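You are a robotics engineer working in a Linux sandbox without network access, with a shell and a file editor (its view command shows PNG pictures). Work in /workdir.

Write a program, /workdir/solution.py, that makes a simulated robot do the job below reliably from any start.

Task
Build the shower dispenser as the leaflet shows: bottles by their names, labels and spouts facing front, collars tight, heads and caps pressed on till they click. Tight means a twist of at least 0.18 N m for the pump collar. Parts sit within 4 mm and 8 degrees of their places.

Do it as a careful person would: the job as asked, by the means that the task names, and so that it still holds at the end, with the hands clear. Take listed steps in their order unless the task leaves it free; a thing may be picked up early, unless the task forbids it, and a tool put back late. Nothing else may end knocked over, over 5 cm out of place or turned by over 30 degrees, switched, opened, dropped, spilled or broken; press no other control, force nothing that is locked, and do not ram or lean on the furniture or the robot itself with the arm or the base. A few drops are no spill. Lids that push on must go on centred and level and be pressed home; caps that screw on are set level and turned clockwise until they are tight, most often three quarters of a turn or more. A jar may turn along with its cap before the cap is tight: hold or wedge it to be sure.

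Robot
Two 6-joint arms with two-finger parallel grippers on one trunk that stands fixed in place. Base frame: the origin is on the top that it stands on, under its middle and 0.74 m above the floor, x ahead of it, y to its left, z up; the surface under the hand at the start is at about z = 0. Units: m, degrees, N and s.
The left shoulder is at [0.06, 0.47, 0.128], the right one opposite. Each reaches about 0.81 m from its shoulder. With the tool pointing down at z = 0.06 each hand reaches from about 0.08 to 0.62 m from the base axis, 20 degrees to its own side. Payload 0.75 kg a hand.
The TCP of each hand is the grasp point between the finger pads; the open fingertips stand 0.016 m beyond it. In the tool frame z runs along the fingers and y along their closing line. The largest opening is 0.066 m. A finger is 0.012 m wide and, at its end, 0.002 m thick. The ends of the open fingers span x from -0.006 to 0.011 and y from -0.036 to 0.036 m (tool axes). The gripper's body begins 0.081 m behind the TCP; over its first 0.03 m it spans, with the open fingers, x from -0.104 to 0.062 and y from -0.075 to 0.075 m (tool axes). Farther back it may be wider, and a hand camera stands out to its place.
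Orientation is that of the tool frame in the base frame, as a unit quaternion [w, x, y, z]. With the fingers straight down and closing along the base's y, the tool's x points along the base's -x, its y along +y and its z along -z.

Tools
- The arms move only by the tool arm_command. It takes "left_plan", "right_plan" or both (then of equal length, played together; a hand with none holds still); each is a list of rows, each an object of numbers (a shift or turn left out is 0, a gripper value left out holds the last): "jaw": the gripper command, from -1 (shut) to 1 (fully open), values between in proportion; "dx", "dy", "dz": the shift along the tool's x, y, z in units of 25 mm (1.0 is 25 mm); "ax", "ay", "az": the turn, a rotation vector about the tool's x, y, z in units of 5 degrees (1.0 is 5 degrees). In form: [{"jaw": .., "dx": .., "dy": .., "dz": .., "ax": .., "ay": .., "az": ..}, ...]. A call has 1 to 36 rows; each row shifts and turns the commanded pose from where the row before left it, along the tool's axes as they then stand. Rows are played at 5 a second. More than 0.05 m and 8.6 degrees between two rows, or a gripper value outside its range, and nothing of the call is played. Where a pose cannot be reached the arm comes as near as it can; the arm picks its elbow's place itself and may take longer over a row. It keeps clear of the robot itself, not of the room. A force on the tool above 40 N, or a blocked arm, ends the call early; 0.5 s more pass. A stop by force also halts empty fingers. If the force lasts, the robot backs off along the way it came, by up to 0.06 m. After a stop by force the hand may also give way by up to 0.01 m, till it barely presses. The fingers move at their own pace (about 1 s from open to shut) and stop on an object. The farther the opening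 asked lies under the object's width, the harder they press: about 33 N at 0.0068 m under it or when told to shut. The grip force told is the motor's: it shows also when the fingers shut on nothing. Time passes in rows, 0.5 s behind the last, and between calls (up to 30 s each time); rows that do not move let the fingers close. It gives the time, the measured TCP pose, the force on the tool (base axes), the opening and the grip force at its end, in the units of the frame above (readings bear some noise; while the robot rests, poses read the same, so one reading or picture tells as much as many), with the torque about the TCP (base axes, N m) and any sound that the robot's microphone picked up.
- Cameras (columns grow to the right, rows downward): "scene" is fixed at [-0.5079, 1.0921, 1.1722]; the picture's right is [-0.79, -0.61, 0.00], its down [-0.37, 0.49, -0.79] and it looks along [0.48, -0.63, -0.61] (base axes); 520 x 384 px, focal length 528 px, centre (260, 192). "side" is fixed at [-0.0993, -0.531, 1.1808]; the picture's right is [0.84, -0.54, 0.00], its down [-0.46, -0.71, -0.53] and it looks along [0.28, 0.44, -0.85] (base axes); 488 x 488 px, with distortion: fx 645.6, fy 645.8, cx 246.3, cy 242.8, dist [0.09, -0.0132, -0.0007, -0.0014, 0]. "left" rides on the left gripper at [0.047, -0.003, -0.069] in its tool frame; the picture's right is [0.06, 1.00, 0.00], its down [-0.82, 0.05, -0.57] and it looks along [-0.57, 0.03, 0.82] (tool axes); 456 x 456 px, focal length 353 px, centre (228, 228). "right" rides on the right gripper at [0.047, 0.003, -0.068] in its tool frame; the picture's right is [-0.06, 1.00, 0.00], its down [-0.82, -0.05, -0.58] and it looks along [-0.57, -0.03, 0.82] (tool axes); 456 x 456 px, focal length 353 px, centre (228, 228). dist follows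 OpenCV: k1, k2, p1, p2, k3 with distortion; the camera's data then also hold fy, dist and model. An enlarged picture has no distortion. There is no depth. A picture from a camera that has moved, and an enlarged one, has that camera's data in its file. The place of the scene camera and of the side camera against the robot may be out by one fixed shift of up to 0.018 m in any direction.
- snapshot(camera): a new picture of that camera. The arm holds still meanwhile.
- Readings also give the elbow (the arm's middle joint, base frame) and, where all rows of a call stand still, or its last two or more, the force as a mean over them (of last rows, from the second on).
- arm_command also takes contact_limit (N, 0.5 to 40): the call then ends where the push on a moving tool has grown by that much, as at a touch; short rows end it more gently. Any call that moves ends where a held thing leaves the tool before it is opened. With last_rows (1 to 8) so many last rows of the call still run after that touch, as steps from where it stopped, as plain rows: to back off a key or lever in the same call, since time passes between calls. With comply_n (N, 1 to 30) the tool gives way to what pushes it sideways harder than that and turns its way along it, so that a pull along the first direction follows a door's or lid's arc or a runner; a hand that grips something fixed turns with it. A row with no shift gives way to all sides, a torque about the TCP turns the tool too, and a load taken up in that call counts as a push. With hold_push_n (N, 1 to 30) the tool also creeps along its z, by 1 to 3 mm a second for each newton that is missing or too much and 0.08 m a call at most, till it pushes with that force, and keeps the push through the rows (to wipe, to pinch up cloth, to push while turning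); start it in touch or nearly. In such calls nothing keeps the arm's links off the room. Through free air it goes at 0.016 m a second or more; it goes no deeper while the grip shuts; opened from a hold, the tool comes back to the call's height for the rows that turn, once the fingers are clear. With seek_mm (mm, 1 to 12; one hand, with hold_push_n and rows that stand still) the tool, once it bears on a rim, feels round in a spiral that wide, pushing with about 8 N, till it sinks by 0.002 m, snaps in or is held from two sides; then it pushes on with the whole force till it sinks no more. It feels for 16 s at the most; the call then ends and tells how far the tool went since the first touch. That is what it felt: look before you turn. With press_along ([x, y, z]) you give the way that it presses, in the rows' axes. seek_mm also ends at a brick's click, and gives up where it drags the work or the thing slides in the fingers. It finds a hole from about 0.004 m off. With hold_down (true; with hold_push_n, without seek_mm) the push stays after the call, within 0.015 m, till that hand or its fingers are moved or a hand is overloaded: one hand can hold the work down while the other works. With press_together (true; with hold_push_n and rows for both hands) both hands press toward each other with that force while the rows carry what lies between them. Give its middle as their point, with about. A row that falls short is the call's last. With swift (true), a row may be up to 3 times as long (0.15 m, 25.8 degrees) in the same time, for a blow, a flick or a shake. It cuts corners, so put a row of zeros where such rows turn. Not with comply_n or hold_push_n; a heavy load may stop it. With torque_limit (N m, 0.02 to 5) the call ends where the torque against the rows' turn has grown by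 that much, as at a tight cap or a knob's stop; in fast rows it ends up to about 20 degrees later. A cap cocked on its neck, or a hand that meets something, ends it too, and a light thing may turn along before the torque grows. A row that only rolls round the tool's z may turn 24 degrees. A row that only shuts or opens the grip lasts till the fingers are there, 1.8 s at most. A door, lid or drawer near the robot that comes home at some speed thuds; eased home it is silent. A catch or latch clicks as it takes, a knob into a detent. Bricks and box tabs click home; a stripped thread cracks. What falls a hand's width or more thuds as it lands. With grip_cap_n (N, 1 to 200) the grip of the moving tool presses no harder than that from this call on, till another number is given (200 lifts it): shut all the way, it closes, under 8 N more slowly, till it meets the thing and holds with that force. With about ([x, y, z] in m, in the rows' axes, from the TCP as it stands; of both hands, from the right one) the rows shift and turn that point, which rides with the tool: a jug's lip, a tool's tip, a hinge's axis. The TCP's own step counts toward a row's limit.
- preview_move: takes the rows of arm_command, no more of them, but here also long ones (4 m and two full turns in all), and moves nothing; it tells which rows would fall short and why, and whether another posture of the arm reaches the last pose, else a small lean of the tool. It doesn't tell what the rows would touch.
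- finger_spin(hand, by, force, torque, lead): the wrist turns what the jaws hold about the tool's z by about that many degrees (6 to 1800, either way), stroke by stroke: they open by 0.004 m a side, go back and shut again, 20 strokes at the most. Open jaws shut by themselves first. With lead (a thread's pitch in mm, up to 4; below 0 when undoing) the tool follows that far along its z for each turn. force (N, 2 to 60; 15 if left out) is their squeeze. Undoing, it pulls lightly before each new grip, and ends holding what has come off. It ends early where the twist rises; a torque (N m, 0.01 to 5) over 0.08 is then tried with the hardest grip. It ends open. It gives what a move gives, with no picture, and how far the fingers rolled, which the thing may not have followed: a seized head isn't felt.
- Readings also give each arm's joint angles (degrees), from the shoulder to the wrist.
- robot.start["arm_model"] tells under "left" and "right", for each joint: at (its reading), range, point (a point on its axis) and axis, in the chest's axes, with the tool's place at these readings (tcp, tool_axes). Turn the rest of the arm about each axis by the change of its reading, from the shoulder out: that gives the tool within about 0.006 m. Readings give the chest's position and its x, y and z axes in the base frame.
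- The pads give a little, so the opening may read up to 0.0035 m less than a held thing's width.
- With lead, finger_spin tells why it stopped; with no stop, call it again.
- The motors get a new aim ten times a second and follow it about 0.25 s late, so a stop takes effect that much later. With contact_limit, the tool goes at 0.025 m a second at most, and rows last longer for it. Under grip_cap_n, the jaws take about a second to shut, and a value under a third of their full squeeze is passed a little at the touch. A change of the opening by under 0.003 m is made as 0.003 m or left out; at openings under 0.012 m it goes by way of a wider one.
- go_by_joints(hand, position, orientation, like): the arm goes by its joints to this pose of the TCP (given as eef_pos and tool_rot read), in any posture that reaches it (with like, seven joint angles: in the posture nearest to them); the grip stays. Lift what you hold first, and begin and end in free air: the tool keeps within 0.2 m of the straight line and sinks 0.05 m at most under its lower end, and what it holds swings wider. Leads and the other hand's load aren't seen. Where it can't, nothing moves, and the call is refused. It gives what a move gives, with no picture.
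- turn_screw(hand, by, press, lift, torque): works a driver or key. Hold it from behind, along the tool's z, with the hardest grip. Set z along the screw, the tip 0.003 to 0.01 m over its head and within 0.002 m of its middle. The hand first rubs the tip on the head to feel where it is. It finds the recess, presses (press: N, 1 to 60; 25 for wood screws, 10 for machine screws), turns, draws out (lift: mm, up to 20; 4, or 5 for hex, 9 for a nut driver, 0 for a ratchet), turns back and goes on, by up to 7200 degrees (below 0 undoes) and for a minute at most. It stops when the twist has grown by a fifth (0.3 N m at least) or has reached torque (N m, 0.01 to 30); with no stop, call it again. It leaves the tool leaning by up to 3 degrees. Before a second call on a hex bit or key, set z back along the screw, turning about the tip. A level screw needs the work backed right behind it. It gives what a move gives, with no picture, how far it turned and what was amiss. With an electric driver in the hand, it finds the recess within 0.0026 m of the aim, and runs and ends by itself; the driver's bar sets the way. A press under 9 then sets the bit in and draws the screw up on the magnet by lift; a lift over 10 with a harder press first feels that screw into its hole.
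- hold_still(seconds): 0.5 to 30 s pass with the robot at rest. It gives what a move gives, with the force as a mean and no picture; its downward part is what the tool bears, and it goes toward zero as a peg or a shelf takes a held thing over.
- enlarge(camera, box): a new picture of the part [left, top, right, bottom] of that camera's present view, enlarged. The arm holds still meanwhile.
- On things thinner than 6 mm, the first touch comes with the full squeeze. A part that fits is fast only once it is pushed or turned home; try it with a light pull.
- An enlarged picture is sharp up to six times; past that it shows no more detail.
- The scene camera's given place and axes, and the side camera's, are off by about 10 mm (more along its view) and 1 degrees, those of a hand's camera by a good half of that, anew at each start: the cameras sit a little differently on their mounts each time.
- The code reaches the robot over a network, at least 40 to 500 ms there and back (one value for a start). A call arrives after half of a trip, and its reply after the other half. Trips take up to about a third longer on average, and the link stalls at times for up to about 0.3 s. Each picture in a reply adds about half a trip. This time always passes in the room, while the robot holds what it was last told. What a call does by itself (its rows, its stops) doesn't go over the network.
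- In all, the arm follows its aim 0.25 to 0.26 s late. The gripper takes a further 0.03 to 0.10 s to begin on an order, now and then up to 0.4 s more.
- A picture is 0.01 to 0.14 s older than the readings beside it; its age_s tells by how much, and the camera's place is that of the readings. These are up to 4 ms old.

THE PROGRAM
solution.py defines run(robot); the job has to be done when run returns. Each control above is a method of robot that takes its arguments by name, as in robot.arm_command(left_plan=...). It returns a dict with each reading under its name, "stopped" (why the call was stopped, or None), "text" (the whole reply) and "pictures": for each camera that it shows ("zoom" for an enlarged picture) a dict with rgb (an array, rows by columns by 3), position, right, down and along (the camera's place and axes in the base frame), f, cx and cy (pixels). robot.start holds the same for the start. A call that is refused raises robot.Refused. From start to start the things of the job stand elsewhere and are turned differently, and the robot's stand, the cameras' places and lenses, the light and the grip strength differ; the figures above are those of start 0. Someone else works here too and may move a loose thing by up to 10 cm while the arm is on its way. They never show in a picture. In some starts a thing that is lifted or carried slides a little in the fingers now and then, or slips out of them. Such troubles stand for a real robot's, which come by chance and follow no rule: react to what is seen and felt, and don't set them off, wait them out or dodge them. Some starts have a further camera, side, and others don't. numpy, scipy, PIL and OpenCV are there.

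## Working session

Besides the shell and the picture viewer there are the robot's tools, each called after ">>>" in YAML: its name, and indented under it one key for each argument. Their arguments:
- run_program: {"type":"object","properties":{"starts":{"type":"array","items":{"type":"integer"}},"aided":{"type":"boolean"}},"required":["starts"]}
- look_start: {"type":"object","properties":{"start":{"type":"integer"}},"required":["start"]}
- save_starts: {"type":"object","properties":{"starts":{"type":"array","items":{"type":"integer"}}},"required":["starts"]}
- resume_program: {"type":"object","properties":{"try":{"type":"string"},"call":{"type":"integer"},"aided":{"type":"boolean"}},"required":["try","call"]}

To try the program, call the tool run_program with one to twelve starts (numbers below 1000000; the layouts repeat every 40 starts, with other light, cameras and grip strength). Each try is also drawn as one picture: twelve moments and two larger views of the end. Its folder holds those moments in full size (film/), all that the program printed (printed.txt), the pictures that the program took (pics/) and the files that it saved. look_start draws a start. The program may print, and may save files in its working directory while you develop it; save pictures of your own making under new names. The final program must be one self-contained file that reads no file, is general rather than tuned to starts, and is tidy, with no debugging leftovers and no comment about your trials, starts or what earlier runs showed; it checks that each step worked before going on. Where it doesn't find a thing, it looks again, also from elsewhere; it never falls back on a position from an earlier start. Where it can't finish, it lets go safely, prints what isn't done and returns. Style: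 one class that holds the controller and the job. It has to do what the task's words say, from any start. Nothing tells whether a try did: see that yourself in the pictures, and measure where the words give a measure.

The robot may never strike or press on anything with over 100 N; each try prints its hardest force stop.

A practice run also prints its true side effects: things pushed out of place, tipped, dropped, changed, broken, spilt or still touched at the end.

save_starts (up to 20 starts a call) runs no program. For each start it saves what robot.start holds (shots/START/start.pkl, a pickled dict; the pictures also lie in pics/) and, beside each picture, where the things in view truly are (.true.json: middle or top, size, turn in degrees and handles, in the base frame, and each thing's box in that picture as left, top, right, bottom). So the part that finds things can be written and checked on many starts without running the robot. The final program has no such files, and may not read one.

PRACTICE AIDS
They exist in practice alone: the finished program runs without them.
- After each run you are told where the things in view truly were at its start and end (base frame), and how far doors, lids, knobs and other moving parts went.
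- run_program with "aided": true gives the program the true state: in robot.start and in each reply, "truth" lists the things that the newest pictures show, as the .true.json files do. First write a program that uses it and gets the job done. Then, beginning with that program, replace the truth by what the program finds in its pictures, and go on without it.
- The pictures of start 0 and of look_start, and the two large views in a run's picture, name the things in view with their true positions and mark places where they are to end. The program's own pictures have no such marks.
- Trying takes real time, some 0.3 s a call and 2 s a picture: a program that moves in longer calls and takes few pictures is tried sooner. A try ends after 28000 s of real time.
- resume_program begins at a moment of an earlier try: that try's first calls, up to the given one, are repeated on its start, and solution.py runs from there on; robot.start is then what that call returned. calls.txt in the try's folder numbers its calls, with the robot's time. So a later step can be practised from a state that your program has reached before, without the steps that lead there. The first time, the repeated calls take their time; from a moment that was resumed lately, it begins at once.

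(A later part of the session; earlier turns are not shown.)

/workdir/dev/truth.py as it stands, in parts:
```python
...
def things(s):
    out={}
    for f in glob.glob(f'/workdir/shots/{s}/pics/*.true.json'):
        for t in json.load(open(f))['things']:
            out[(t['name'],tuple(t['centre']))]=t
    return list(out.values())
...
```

>>> run_program:
  starts: [1]
  aided: true

```text
start 1: the program ran to its end; ended at 2 s after 10 calls; force stops 0; side effects: none; picture: runs/004_start1/film.png
truly, at the start (base frame, m): lock bar middle [0.198, 0.236, 0.004], turned -102.0 degrees; drip grid middle [0.051, 0.223, 0.007], turned -77.0 degrees; shampoo dispenser bottle middle [0.304, 0.199, 0.056], turned 89.0 degrees; soap pump middle [0.38, -0.314, 0.074], turned -87.0 degrees; conditioner dispenser bottle middle [0.401, 0.252, 0.056], turned -5.0 degrees; soap pump middle [0.383, -0.364, 0.074], turned -87.0 degrees; shower gel dispenser bottle middle [0.321, 0.123, 0.056], turned -110.0 degrees; soap pump middle [0.385, -0.414, 0.074], turned -87.0 degrees; pump collar middle [0.257, -0.312, 0.008], turned -71.0 degrees; pump head middle [0.095, -0.275, 0.009], turned -112.0 degrees; pump collar middle [0.296, -0.376, 0.008], turned -103.0 degrees; pump head middle [0.171, -0.286, 0.009], turned -85.0 degrees; pump collar middle [0.247, -0.46, 0.008], turned -118.0 degrees; pump head middle [0.189, -0.365, 0.009], turned 144.0 degrees; lock cap middle [0.11, -0.068, 0.008], turned -63.0 degrees; lock cap middle [0.07, -0.157, 0.008], turned -33.0 degrees
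truly, at the end (base frame, m): lock bar middle [0.198, 0.236, 0.004], turned -102.0 degrees; drip grid middle [0.051, 0.223, 0.007], turned -77.0 degrees; shampoo dispenser bottle middle [0.304, 0.199, 0.056], turned 89.0 degrees; soap pump middle [0.38, -0.314, 0.074], turned -87.0 degrees; conditioner dispenser bottle middle [0.401, 0.252, 0.056], turned -5.0 degrees; soap pump middle [0.383, -0.364, 0.074], turned -87.0 degrees; shower gel dispenser bottle middle [0.321, 0.123, 0.056], turned -110.0 degrees; soap pump middle [0.385, -0.414, 0.074], turned -87.0 degrees; pump collar middle [0.257, -0.312, 0.008], turned -71.0 degrees; pump head middle [0.095, -0.275, 0.009], turned -112.0 degrees; pump collar middle [0.296, -0.376, 0.008], turned -103.0 degrees; pump head middle [0.171, -0.286, 0.009], turned -85.0 degrees; pump collar middle [0.247, -0.46, 0.008], turned -118.0 degrees; pump head middle [0.189, -0.365, 0.009], turned 144.0 degrees; lock cap middle [0.11, -0.068, 0.008], turned -63.0 degrees; lock cap middle [0.07, -0.157, 0.008], turned -33.0 degrees
```

```bash
cd /workdir; python3 - <<'E'
import sys; sys.path.insert(0,'dev')
from truth import *
for s in range(40):
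    for t in things(s):
        if 'size' not in t: print(s,t)
E
ls -R runs/004_start1 | head -60; cat runs/004_start1/calls.txt; cat runs/004_start1/pics/001*.json | head -c 600
```

```text
11 {'name': 'glass cleaner trigger', 'centre': [0.535, 0.553, 0.225], 'handles': [[0.532, 0.559, 0.22]], 'moves': 'turns', 'axis': [-0.91, -0.42, 0.0], 'pivot': [0.536, 0.549, 0.248], 'now': -0.0, 'shut_open': [0.0, 20.0], 'box': [324, 336, 352, 405]}
runs/004_start1:
calls.txt
film
film.png
pics
printed.txt
solution.py

runs/004_start1/film:
00_0s.png
01_0s.png
02_0s.png
03_0s.png
04_0s.png
05_0s.png
06_2s.png
07_2s.png
08_2s.png
09_2s.png
10_2s.png
11_2s.png

runs/004_start1/pics:
000_left.json
000_left.png
000_right.json
000_right.png
000_scene.json
000_scene.png
000_side.json
000_side.png
001_zoom.json
001_zoom.png
002_zoom.json
002_zoom.png
003_zoom.json
003_zoom.png
004_zoom.json
004_zoom.png
005_zoom.json
005_zoom.png
006_zoom.json
006_zoom.png
007_zoom.json
007_zoom.png
008_zoom.json
008_zoom.png
009_zoom.json
009_zoom.png
010_zoom.json
010_zoom.png
1 0.1 s enlarge
2 0.2 s enlarge
3 0.4 s enlarge
4 0.5 s enlarge
5 0.7 s enlarge
6 0.8 s enlarge
7 1.0 s enlarge
8 1.1 s enlarge
9 1.3 s enlarge
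10 1.4 s enlarge
{"position": [-0.2835, 0.5145, 0.8859], "right": [-0.7879, -0.6158, 0.0], "down": [-0.4429, 0.5666, -0.6948], "along": [0.4279, -0.5474, -0.7192], "f": 1028.3, "cx": 518.0, "cy": 328.8, "age_s": 0.037}
```

View /workdir/runs/004_start1/film.png

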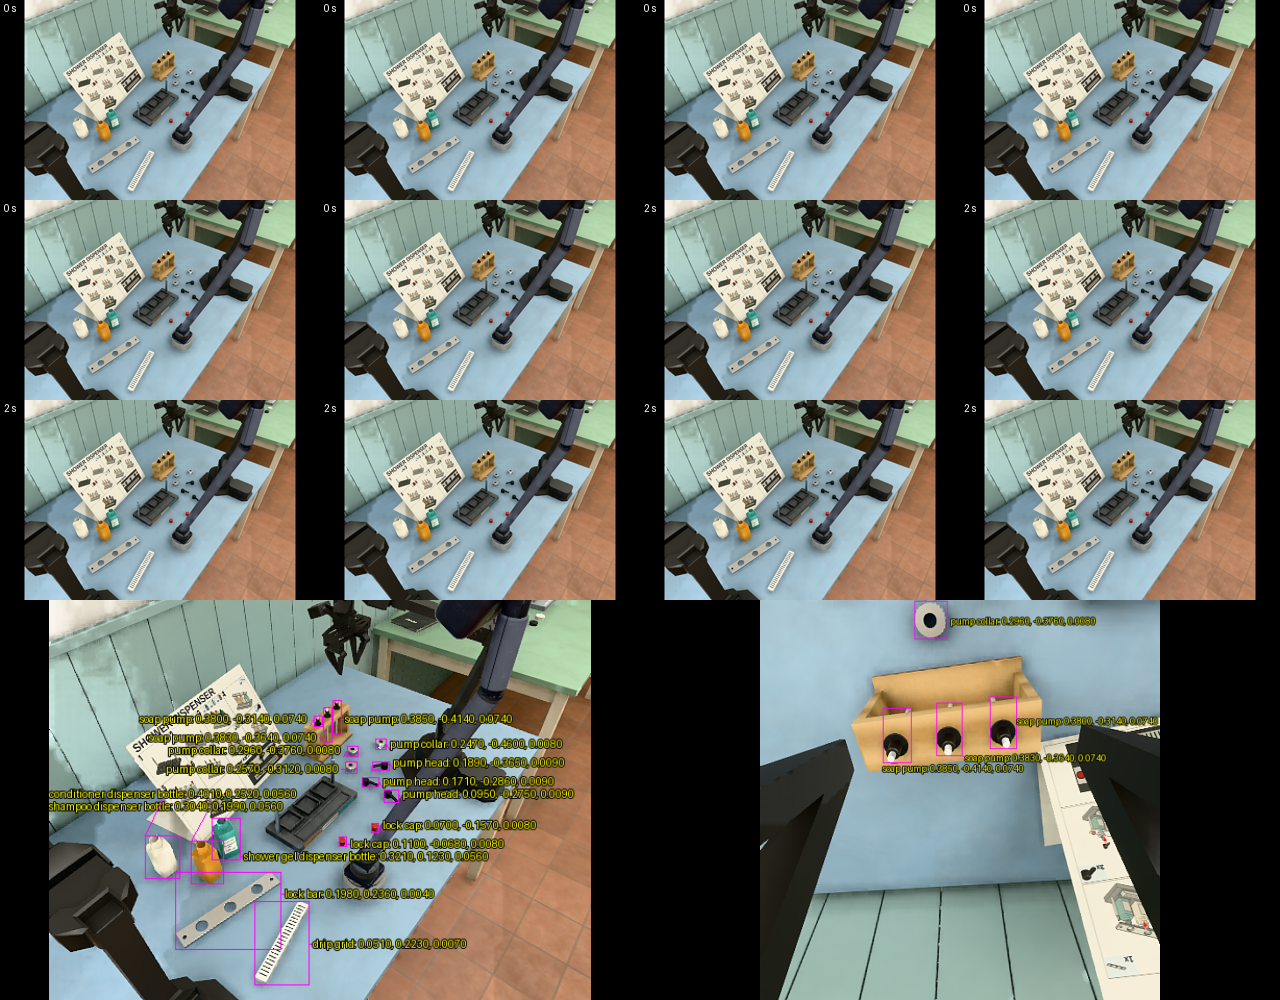

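```bash
cd /workdir; cat > dev/m.py <<'E'
import sys,cv2,numpy as np,os
# usage: m.py out cols size files...
out=sys.argv[1];cols=int(sys.argv[2]);sz=int(sys.argv[3]);fs=sys.argv[4:]
ims=[]
for f in fs:
    im=cv2.imread(f); s=sz/max(im.shape[:2]); im=cv2.resize(im,None,fx=s,fy=s,interpolation=cv2.INTER_AREA if s<1 else cv2.INTER_CUBIC)
    c=np.zeros((sz,sz,3),np.uint8); c[:im.shape[0],:im.shape[1]]=im[:sz,:sz]
    cv2.putText(c,os.path.basename(f)[:-4],(3,14),0,.45,(0,0,255),1); ims.append(c)
while len(ims)%cols: ims.append(np.zeros((sz,sz,3),np.uint8))
cv2.imwrite(out,np.vstack([np.hstack(ims[i:i+cols]) for i in range(0,len(ims),cols)]))
E
python3 dev/m.py view/a.png 3 560 runs/004_start1/pics/00[2-9]_zoom.png runs/004_start1/pics/010_zoom.png; python3 -c "
import cv2;print(cv2.imread('runs/004_start1/pics/002_zoom.png').shape)"
sed -i "s/            out\[(t\['name'\]/            if 'size' in t: out[(t['name']/" dev/truth.py; python3 dev/truth.py
```

```text
(384, 520, 3)
11 15
lock bar 40 
   [   0.024    0.168    0.004    0.248    0.04     0.008 -138.       0.   ] 
   [  0.479   0.443   0.004   0.248   0.04    0.008 177.      0.   ]
   yaw [-138 -114 -107 -102  -98  -96  -96  -96  -95  -95  -94  -92  -91  -91  -91  -90  -90  -90  -89  -88  -84  -82  -74  -62  -16   -8    1    9   74   77   84   87   92   95   97   97   98  114  117
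  177]
drip grid 40 
   [  -0.016    0.084    0.007    0.19     0.026    0.014 -171.       0.   ] 
   [  0.549   0.382   0.007   0.19    0.026   0.014 174.      0.   ]
   yaw [-171 -166 -161 -141 -138 -121 -113 -109 -104  -92  -91  -82  -81  -79  -77  -77  -74  -74  -55  -47  -40  -36  -25  -18    1    3    4   20   49   71   88   91  101  102  107  123  125  163  166
  174]
shampoo dispenser bottle 40 
   [   0.19     0.127    0.056    0.046    0.046    0.112 -140.       0.   ] 
   [  0.548   0.41    0.056   0.046   0.046   0.112 127.      0.   ]
   yaw [-140 -130 -127 -115 -111 -107 -103 -101  -99  -97  -97  -94  -94  -90  -85  -85  -84  -83  -83  -75  -64  -59  -54  -52  -49  -11   21   47   67   69   71   73   77   84   89   89   90   90   90
  127]
soap pump 120 
   [   0.331   -0.444    0.074    0.023    0.023    0.126 -117.       0.   ] 
   [  0.487  -0.061   0.074   0.023   0.023   0.126 -59.      0.   ]
   yaw [-117 -117 -117 -116 -116 -116 -115 -115 -115 -113 -113 -113 -112 -112 -112 -111 -111 -111 -103 -103 -103 -102 -102 -102 -102 -102 -102 -101 -101 -101 -100 -100 -100  -97  -97  -97  -97  -97  -97
  -97  -97  -97  -96  -96  -96  -94  -94  -94  -94  -94  -94  -92  -92  -92  -92  -92  -92  -91  -91  -91  -91  -91  -91  -91  -91  -91  -91  -91  -91  -90  -90  -90  -89  -89  -89  -87  -87  -87
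  -87  -87  -87  -85  -85  -85  -83  -83  -83  -82  -82  -82  -80  -80  -80  -78  -78  -78  -76  -76  -76  -75  -75  -75  -71  -71  -71  -70  -70  -70  -64  -64  -64  -60  -60  -60  -60  -60  -60
  -59  -59  -59]
conditioner dispenser bottle 40 
   [   0.28     0.213    0.056    0.046    0.046    0.112 -178.       0.   ] 
   [  0.51    0.605   0.056   0.046   0.046   0.112 165.      0.   ]
   yaw [-178 -151 -149 -145 -144 -139 -120 -115 -110  -97  -90  -84  -79  -77  -76  -73  -73  -66  -66  -65  -60  -52  -41  -18   -5   -1   12   46   46   56  104  105  124  139  139  140  151  153  159
  165]
shower gel dispenser bottle 40 
   [   0.25    -0.038    0.056    0.046    0.046    0.112 -180.       0.   ] 
   [  0.478   0.293   0.056   0.046   0.046   0.112 171.      0.   ]
   yaw [-180 -172 -171 -162 -125 -118 -112 -110 -108 -106 -100  -93  -92  -91  -85  -85  -84  -81  -81  -81  -80  -76  -74  -70  -69  -69  -69  -59  -55  -54  -52  -32   -2    5   35   56   92  117  153
  171]
pump collar 120 
   [   0.168   -0.46     0.008    0.032    0.032    0.016 -178.       0.   ] 
   [  0.425   0.042   0.008   0.032   0.032   0.016 148.      0.   ]
pump head 119 
   [   0.029   -0.44     0.009    0.021    0.05     0.018 -148.       0.   ] 
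   [  0.339   0.034   0.009   0.021   0.05    0.018 174.      0.   ]
   yaw [-148 -142 -130 -125 -125 -121 -119 -117 -114 -112 -110 -109 -108 -107 -106 -106 -103 -103 -103 -102 -101  -99  -99  -97  -97  -97  -97  -97  -96  -95  -95  -95  -95  -94  -93  -92  -92  -92  -92
  -91  -90  -89  -87  -86  -86  -86  -86  -85  -85  -85  -85  -84  -83  -83  -82  -81  -80  -80  -79  -79  -78  -78  -75  -74  -74  -73  -73  -72  -69  -69  -69  -67  -67  -66  -66  -65  -64  -63
  -62  -62  -61  -60  -59  -59  -58  -53  -52  -51  -50  -46  -13   -8    3   25   28   29   36   40   41   43   50   71   79   88   92  103  113  117  120  120  123  125  127  137  139  143  144
  154  174]
lock cap 79 
   [   0.058   -0.182    0.008    0.018    0.018    0.016 -173.       0.   ] 
   [  0.314   0.259   0.008   0.018   0.018   0.016 152.      0.   ]
pump stand 1 
   [  0.332  -0.293   0.054   0.17    0.08    0.108 -91.      0.   ] 
   [  0.332  -0.293   0.054   0.17    0.08    0.108 -91.      0.   ]
```

View /workdir/view/a.png

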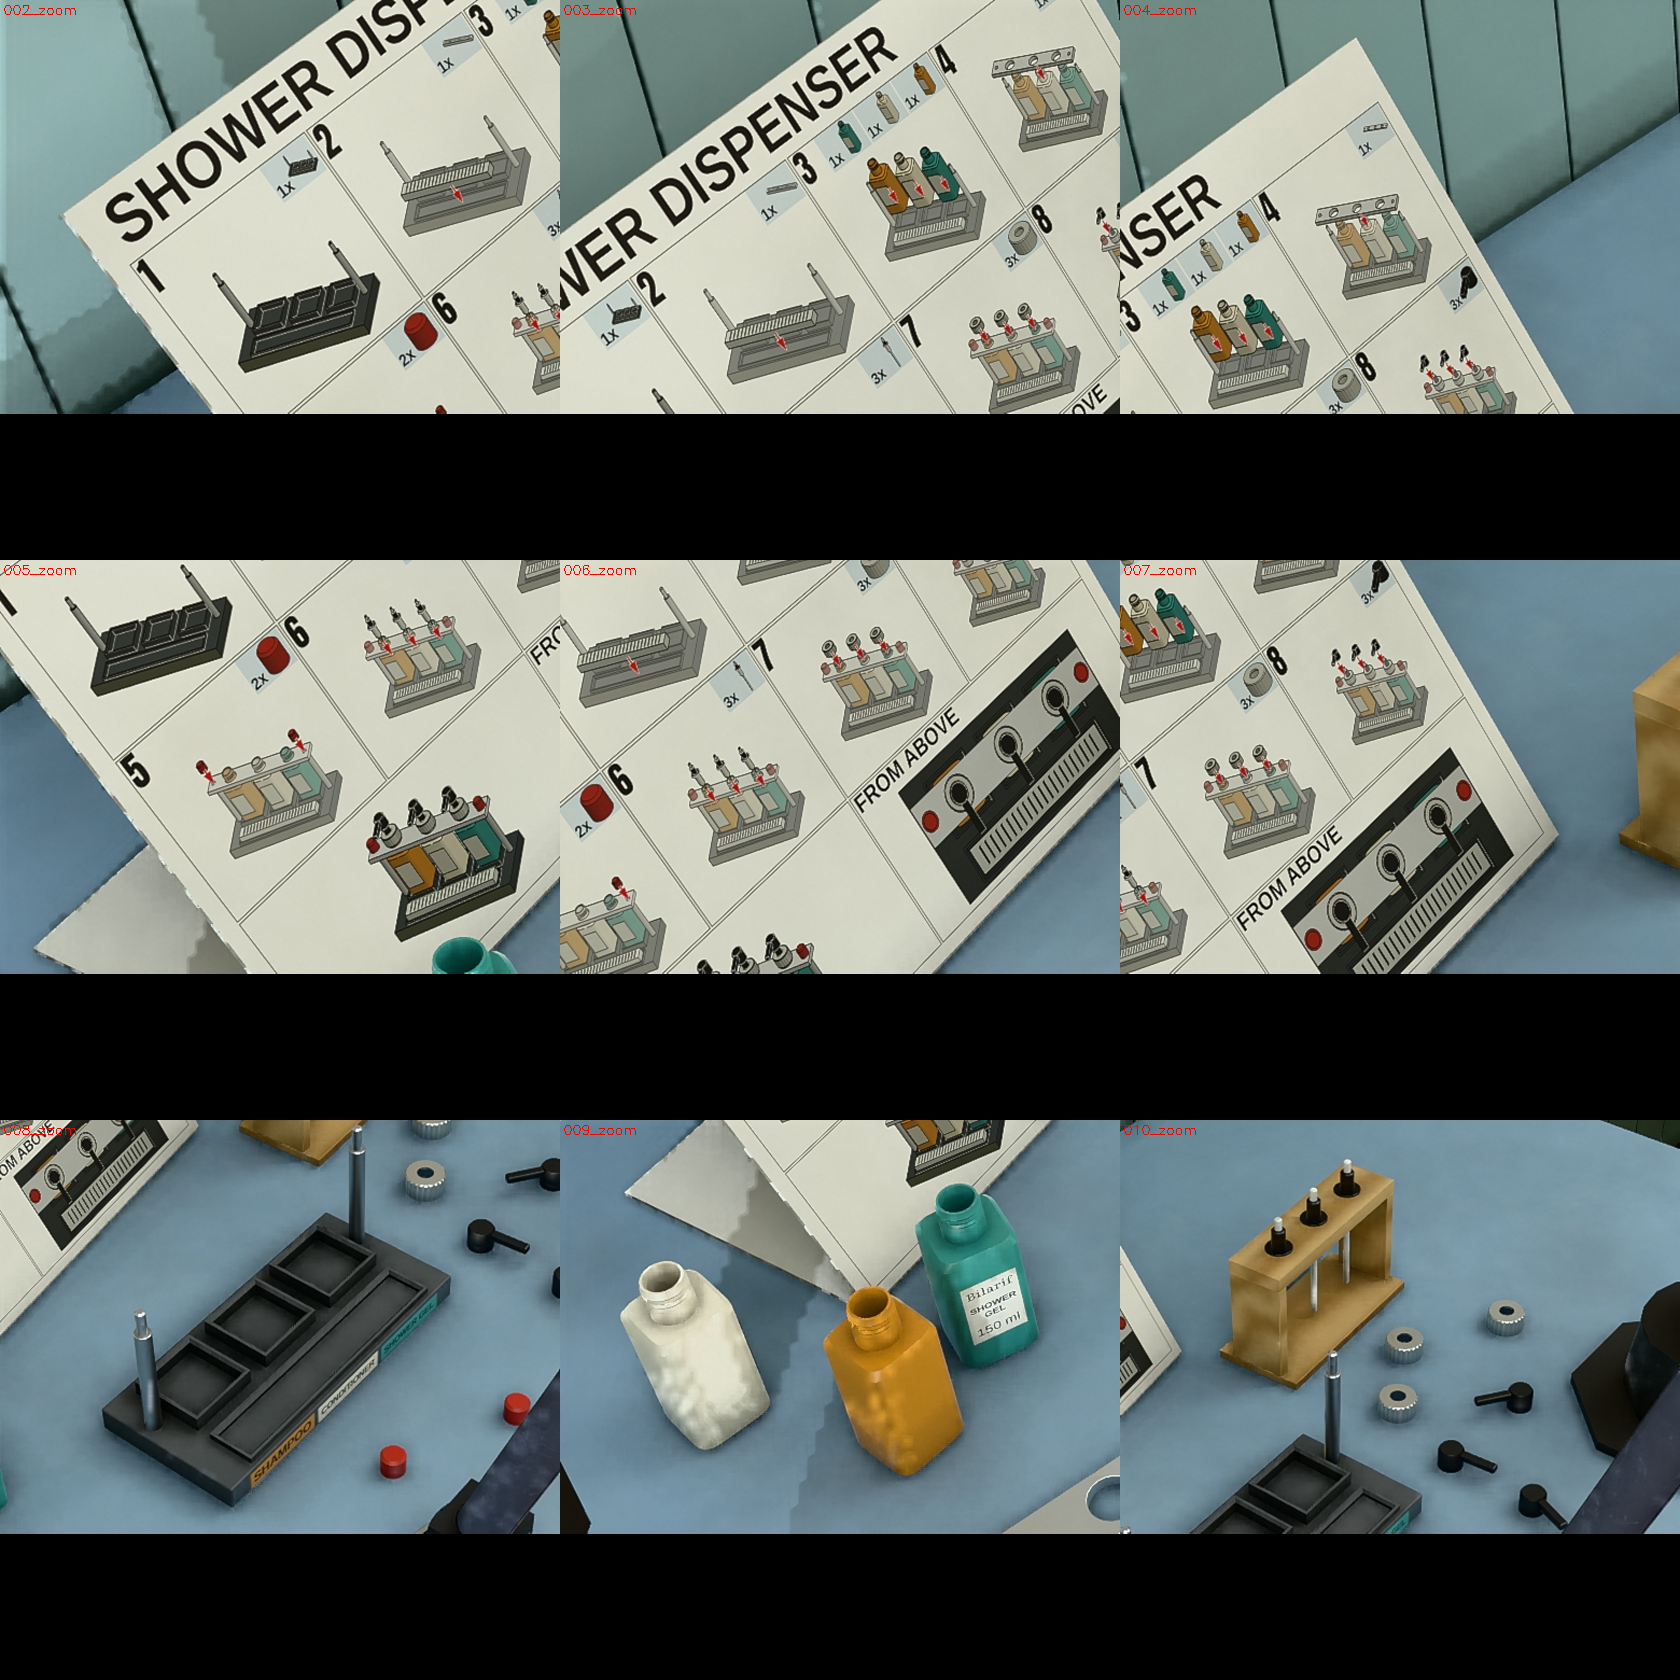

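View /workdir/view/lay.png

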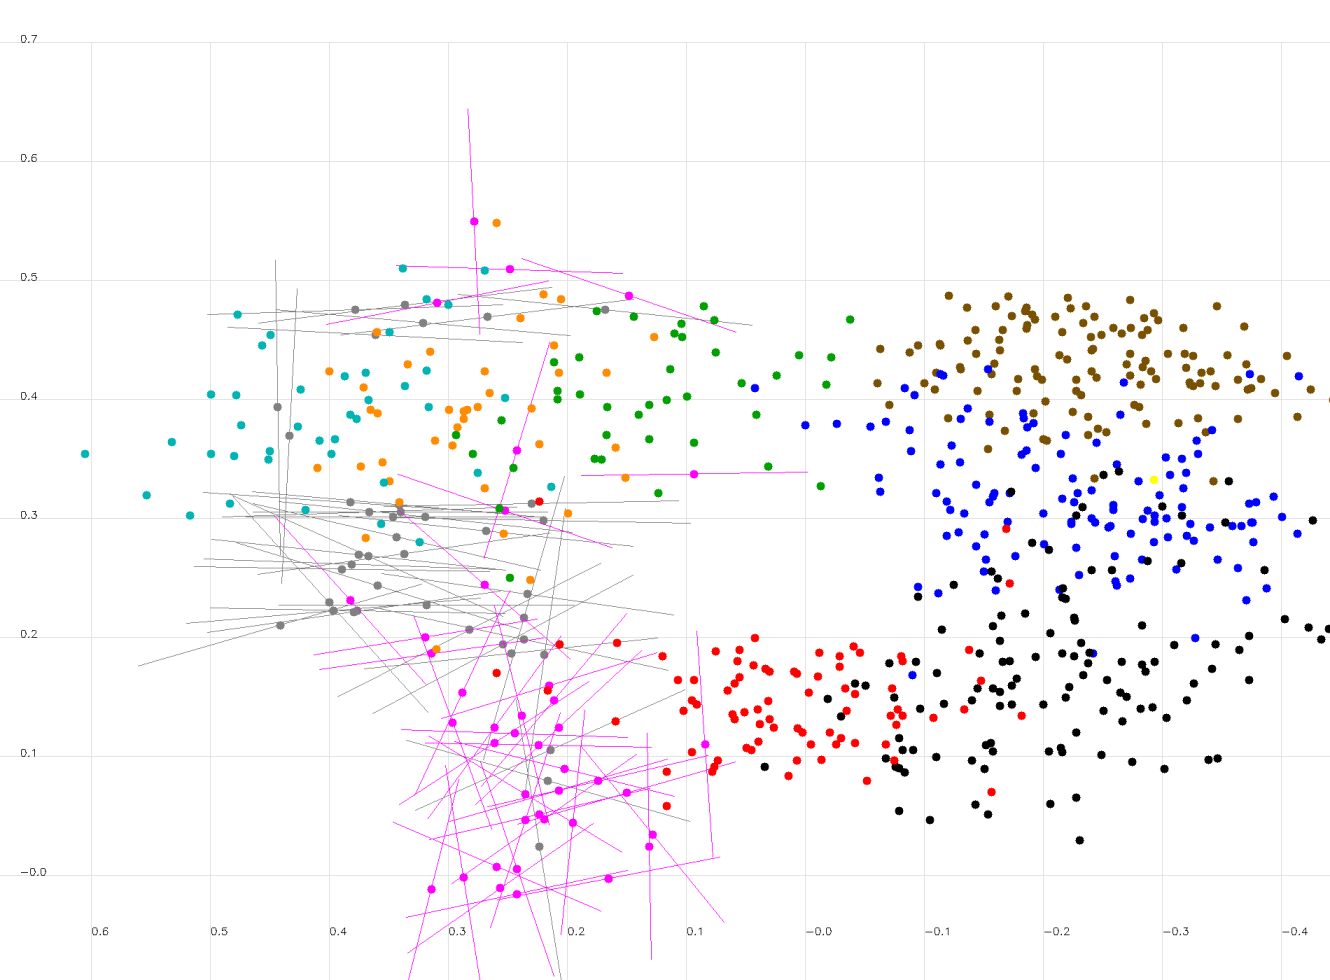

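```bash
cd /workdir; cat > solution.py <<'E'
import numpy as np, os, time, sys
from scipy.spatial.transform import Rotation as Rot
np.set_printoptions(precision=4,suppress=True,linewidth=200)
def show(r,h='left'):
    print('t',r['time'],r[h+'_eef_pos'],r[h+'_tool_rot'],r[h+'_ft_force'],r[h+'_ft_torque'],r[h+'_gripper_width'],r[h+'_gripper_force'],r[h+'_joint angles'],r['stopped'],list(r['pictures']))
def run(robot):
    print(os.getcwd(), os.path.exists('/workdir/dev/m.py'), sys.version)
    t=time.time()
    r=robot.arm_command(left_plan=[{'dz':0}]); print(r['text']); print(list(r)); show(r); print(time.time()-t)
    for i in range(2): show(robot.arm_command(left_plan=[{'dz':0}]))
    print('y -100')
    t=time.time(); show(robot.arm_command(left_plan=[{'dy':-1}]*4)); print(time.time()-t)
    show(robot.arm_command(left_plan=[{'dz':0}]))
    show(robot.hold_still(seconds=2))
    for ax in ('dx','dy','dz'):
        print(ax,'1mm steps')
        for s in [1]*6+[-1]*8+[1]*2: show(robot.arm_command(left_plan=[{ax:0.04*s}]))
    print('az')
    for s in [1]*5+[-1]*5: show(robot.arm_command(left_plan=[{'az':0.1*s}]))
    t=time.time(); r=robot.snapshot(camera='left'); print(time.time()-t, r['text'], list(r), r.get('truth'))
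    r=robot.preview_move(left_plan=[{'dy':-20},{'dy':-20}]); print(r)
    t=time.time(); show(robot.hold_still(seconds=20)); print(time.time()-t)
E
```

```text
(no output)
```

>>> run_program:
  starts: [1]
  aided: true

```text
start 1: the program ran to its end; ended at 75 s after 67 calls; force stops 0; side effects: none; picture: runs/005_start1/film.png
truly, at the start (base frame, m): lock bar middle [0.198, 0.236, 0.004], turned -102.0 degrees; drip grid middle [0.051, 0.223, 0.007], turned -77.0 degrees; shampoo dispenser bottle middle [0.304, 0.199, 0.056], turned 89.0 degrees; soap pump middle [0.38, -0.314, 0.074], turned -87.0 degrees; conditioner dispenser bottle middle [0.401, 0.252, 0.056], turned -5.0 degrees; soap pump middle [0.383, -0.364, 0.074], turned -87.0 degrees; shower gel dispenser bottle middle [0.321, 0.123, 0.056], turned -110.0 degrees; soap pump middle [0.385, -0.414, 0.074], turned -87.0 degrees; pump collar middle [0.257, -0.312, 0.008], turned -71.0 degrees; pump head middle [0.095, -0.275, 0.009], turned -112.0 degrees; pump collar middle [0.296, -0.376, 0.008], turned -103.0 degrees; pump head middle [0.171, -0.286, 0.009], turned -85.0 degrees; pump collar middle [0.247, -0.46, 0.008], turned -118.0 degrees; pump head middle [0.189, -0.365, 0.009], turned 144.0 degrees; lock cap middle [0.11, -0.068, 0.008], turned -63.0 degrees; lock cap middle [0.07, -0.157, 0.008], turned -33.0 degrees
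truly, at the end (base frame, m): lock bar middle [0.198, 0.236, 0.004], turned -102.0 degrees; drip grid middle [0.051, 0.223, 0.007], turned -77.0 degrees; shampoo dispenser bottle middle [0.304, 0.199, 0.056], turned 89.0 degrees; soap pump middle [0.38, -0.314, 0.074], turned -87.0 degrees; conditioner dispenser bottle middle [0.401, 0.252, 0.056], turned -5.0 degrees; soap pump middle [0.383, -0.364, 0.074], turned -87.0 degrees; shower gel dispenser bottle middle [0.321, 0.123, 0.056], turned -110.0 degrees; soap pump middle [0.385, -0.414, 0.074], turned -87.0 degrees; pump collar middle [0.257, -0.312, 0.008], turned -71.0 degrees; pump head middle [0.095, -0.275, 0.009], turned -112.0 degrees; pump collar middle [0.296, -0.376, 0.008], turned -103.0 degrees; pump head middle [0.171, -0.286, 0.009], turned -85.0 degrees; pump collar middle [0.247, -0.46, 0.008], turned -118.0 degrees; pump head middle [0.189, -0.365, 0.009], turned 144.0 degrees; lock cap middle [0.11, -0.068, 0.008], turned -63.0 degrees; lock cap middle [0.07, -0.157, 0.008], turned -33.0 degrees
[{'name': 'lock bar', 'centre': [0.198, 0.236, 0.004], 'size': [0.248, 0.04, 0.008], 'yaw': -102.0, 'tilt': 0, 'foot_top_z': [0.0, 0.008]}, {'name': 'drip grid', 'centre': [0.051, 0.223, 0.007], 'size': [0.19, 0.026, 0.014], 'yaw': -77.0, 'tilt': 0, 'foot_top_z': [0.0, 0.014]}, {'name': 'shampoo dispenser bottle', 'centre': [0.304, 0.199, 0.056], 'size': [0.046, 0.046, 0.112], 'yaw': 89.0, 'tilt': 0, 'foot_top_z': [0.0, 0.112]}, {'name': 'soap pump', 'centre': [0.38, -0.314, 0.074], 'size': [0.023, 0.023, 0.126], 'yaw': -87.0, 'tilt': 0, 'foot_top_z': [0.011, 0.137]}, {'name': 'conditioner dispenser bottle', 'centre': [0.401, 0.252, 0.056], 'size': [0.046, 0.046, 0.112], 'yaw': -5.0, 'tilt': 0, 'foot_top_z':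 [0.0, 0.112]}, {'name': 'soap pump', 'centre': [0.383, -0.364, 0.074], 'size': [0.023, 0.023, 0.126], 'yaw': -87.0, 'tilt': 0, 'foot_top_z': [0.011, 0.137]}, {'name': 'shower gel dispenser bottle', 'centre': [0.321, 0.123, 0.056], 'size': [0.046, 0.046, 0.112], 'yaw': -110.0, 'tilt': 0, 'foot_top_z': [0.0, 0.112]}, {'name': 'soap pump', 'centre': [0.385, -0.414, 0.074], 'size': [0.023, 0.023, 0.126], 'yaw': -87.0, 'tilt': 0, 'foot_top_z': [0.011, 0.137]}, {'name': 'pump collar', 'centre': [0.257, -0.312, 0.008], 'size': [0.032, 0.032, 0.016], 'yaw': -71.0, 'tilt': 0, 'foot_top_z': [0.0, 0.016]}, {'name': 'pump head', 'centre': [0.095, -0.275, 0.009], 'size': [0.021, 0.05, 0.018], 'yaw': -112.0, 'tilt': 0, 'foot_top_z': [0.0, 0.018]}, {'name': 'pump collar', 'centre': [0.296, -0.376, 0.008], 'size': [0.032, 0.032, 0.016], 'yaw': -103.0, 'tilt': 0, 'foot_top_z': [0.0, 0.016]}, {'name': 'pump head', 'centre': [0.171, -0.286, 0.009], 'size': [0.021, 0.05, 0.018], 'yaw': -85.0, 'tilt': 0, 'foot_top_z': [0.0, 0.018]}, {'name': 'pump collar', 'centre': [0.247, -0.46, 0.008], 'size': [0.032, 0.032, 0.016], 'yaw': -118.0, 'tilt': 0, 'foot_top_z': [0.0, 0.016]}, {'name': 'pump head', 'centre': [0.189, -0.365, 0.009], 'size': [0.021, 0.05, 0.018], 'yaw': 144.0, 'tilt': 0, 'foot_top_z': [0.0, 0.018]}, {'name': 'lock cap', 'centre': [0.11, -0.068, 0.008], 'size': [0.018, 0.018, 0.016], 'yaw': -63.0, 'tilt': 0, 'foot_top_z': [0.0, 0.016]}, {'name': 'lock cap', 'centre': [0.07, -0.157, 0.008], 'size': [0.018, 0.018, 0.016], 'yaw': -33.0, 'tilt': 0, 'foot_top_z': [0.0, 0.016]}], 'pictures': {}}
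t 75.0 [0.397, 0.3701, 0.3042] [-0.004, 0.001, 1.0, 0.002] [-0.5, 1.0, -0.2] [0.07, 0.07, -0.02] 0.066 0.1 [16.6, 0.7, 0.0, 74.5, -0.1, 105.3, 16.4] None []
11.555938005447388
```

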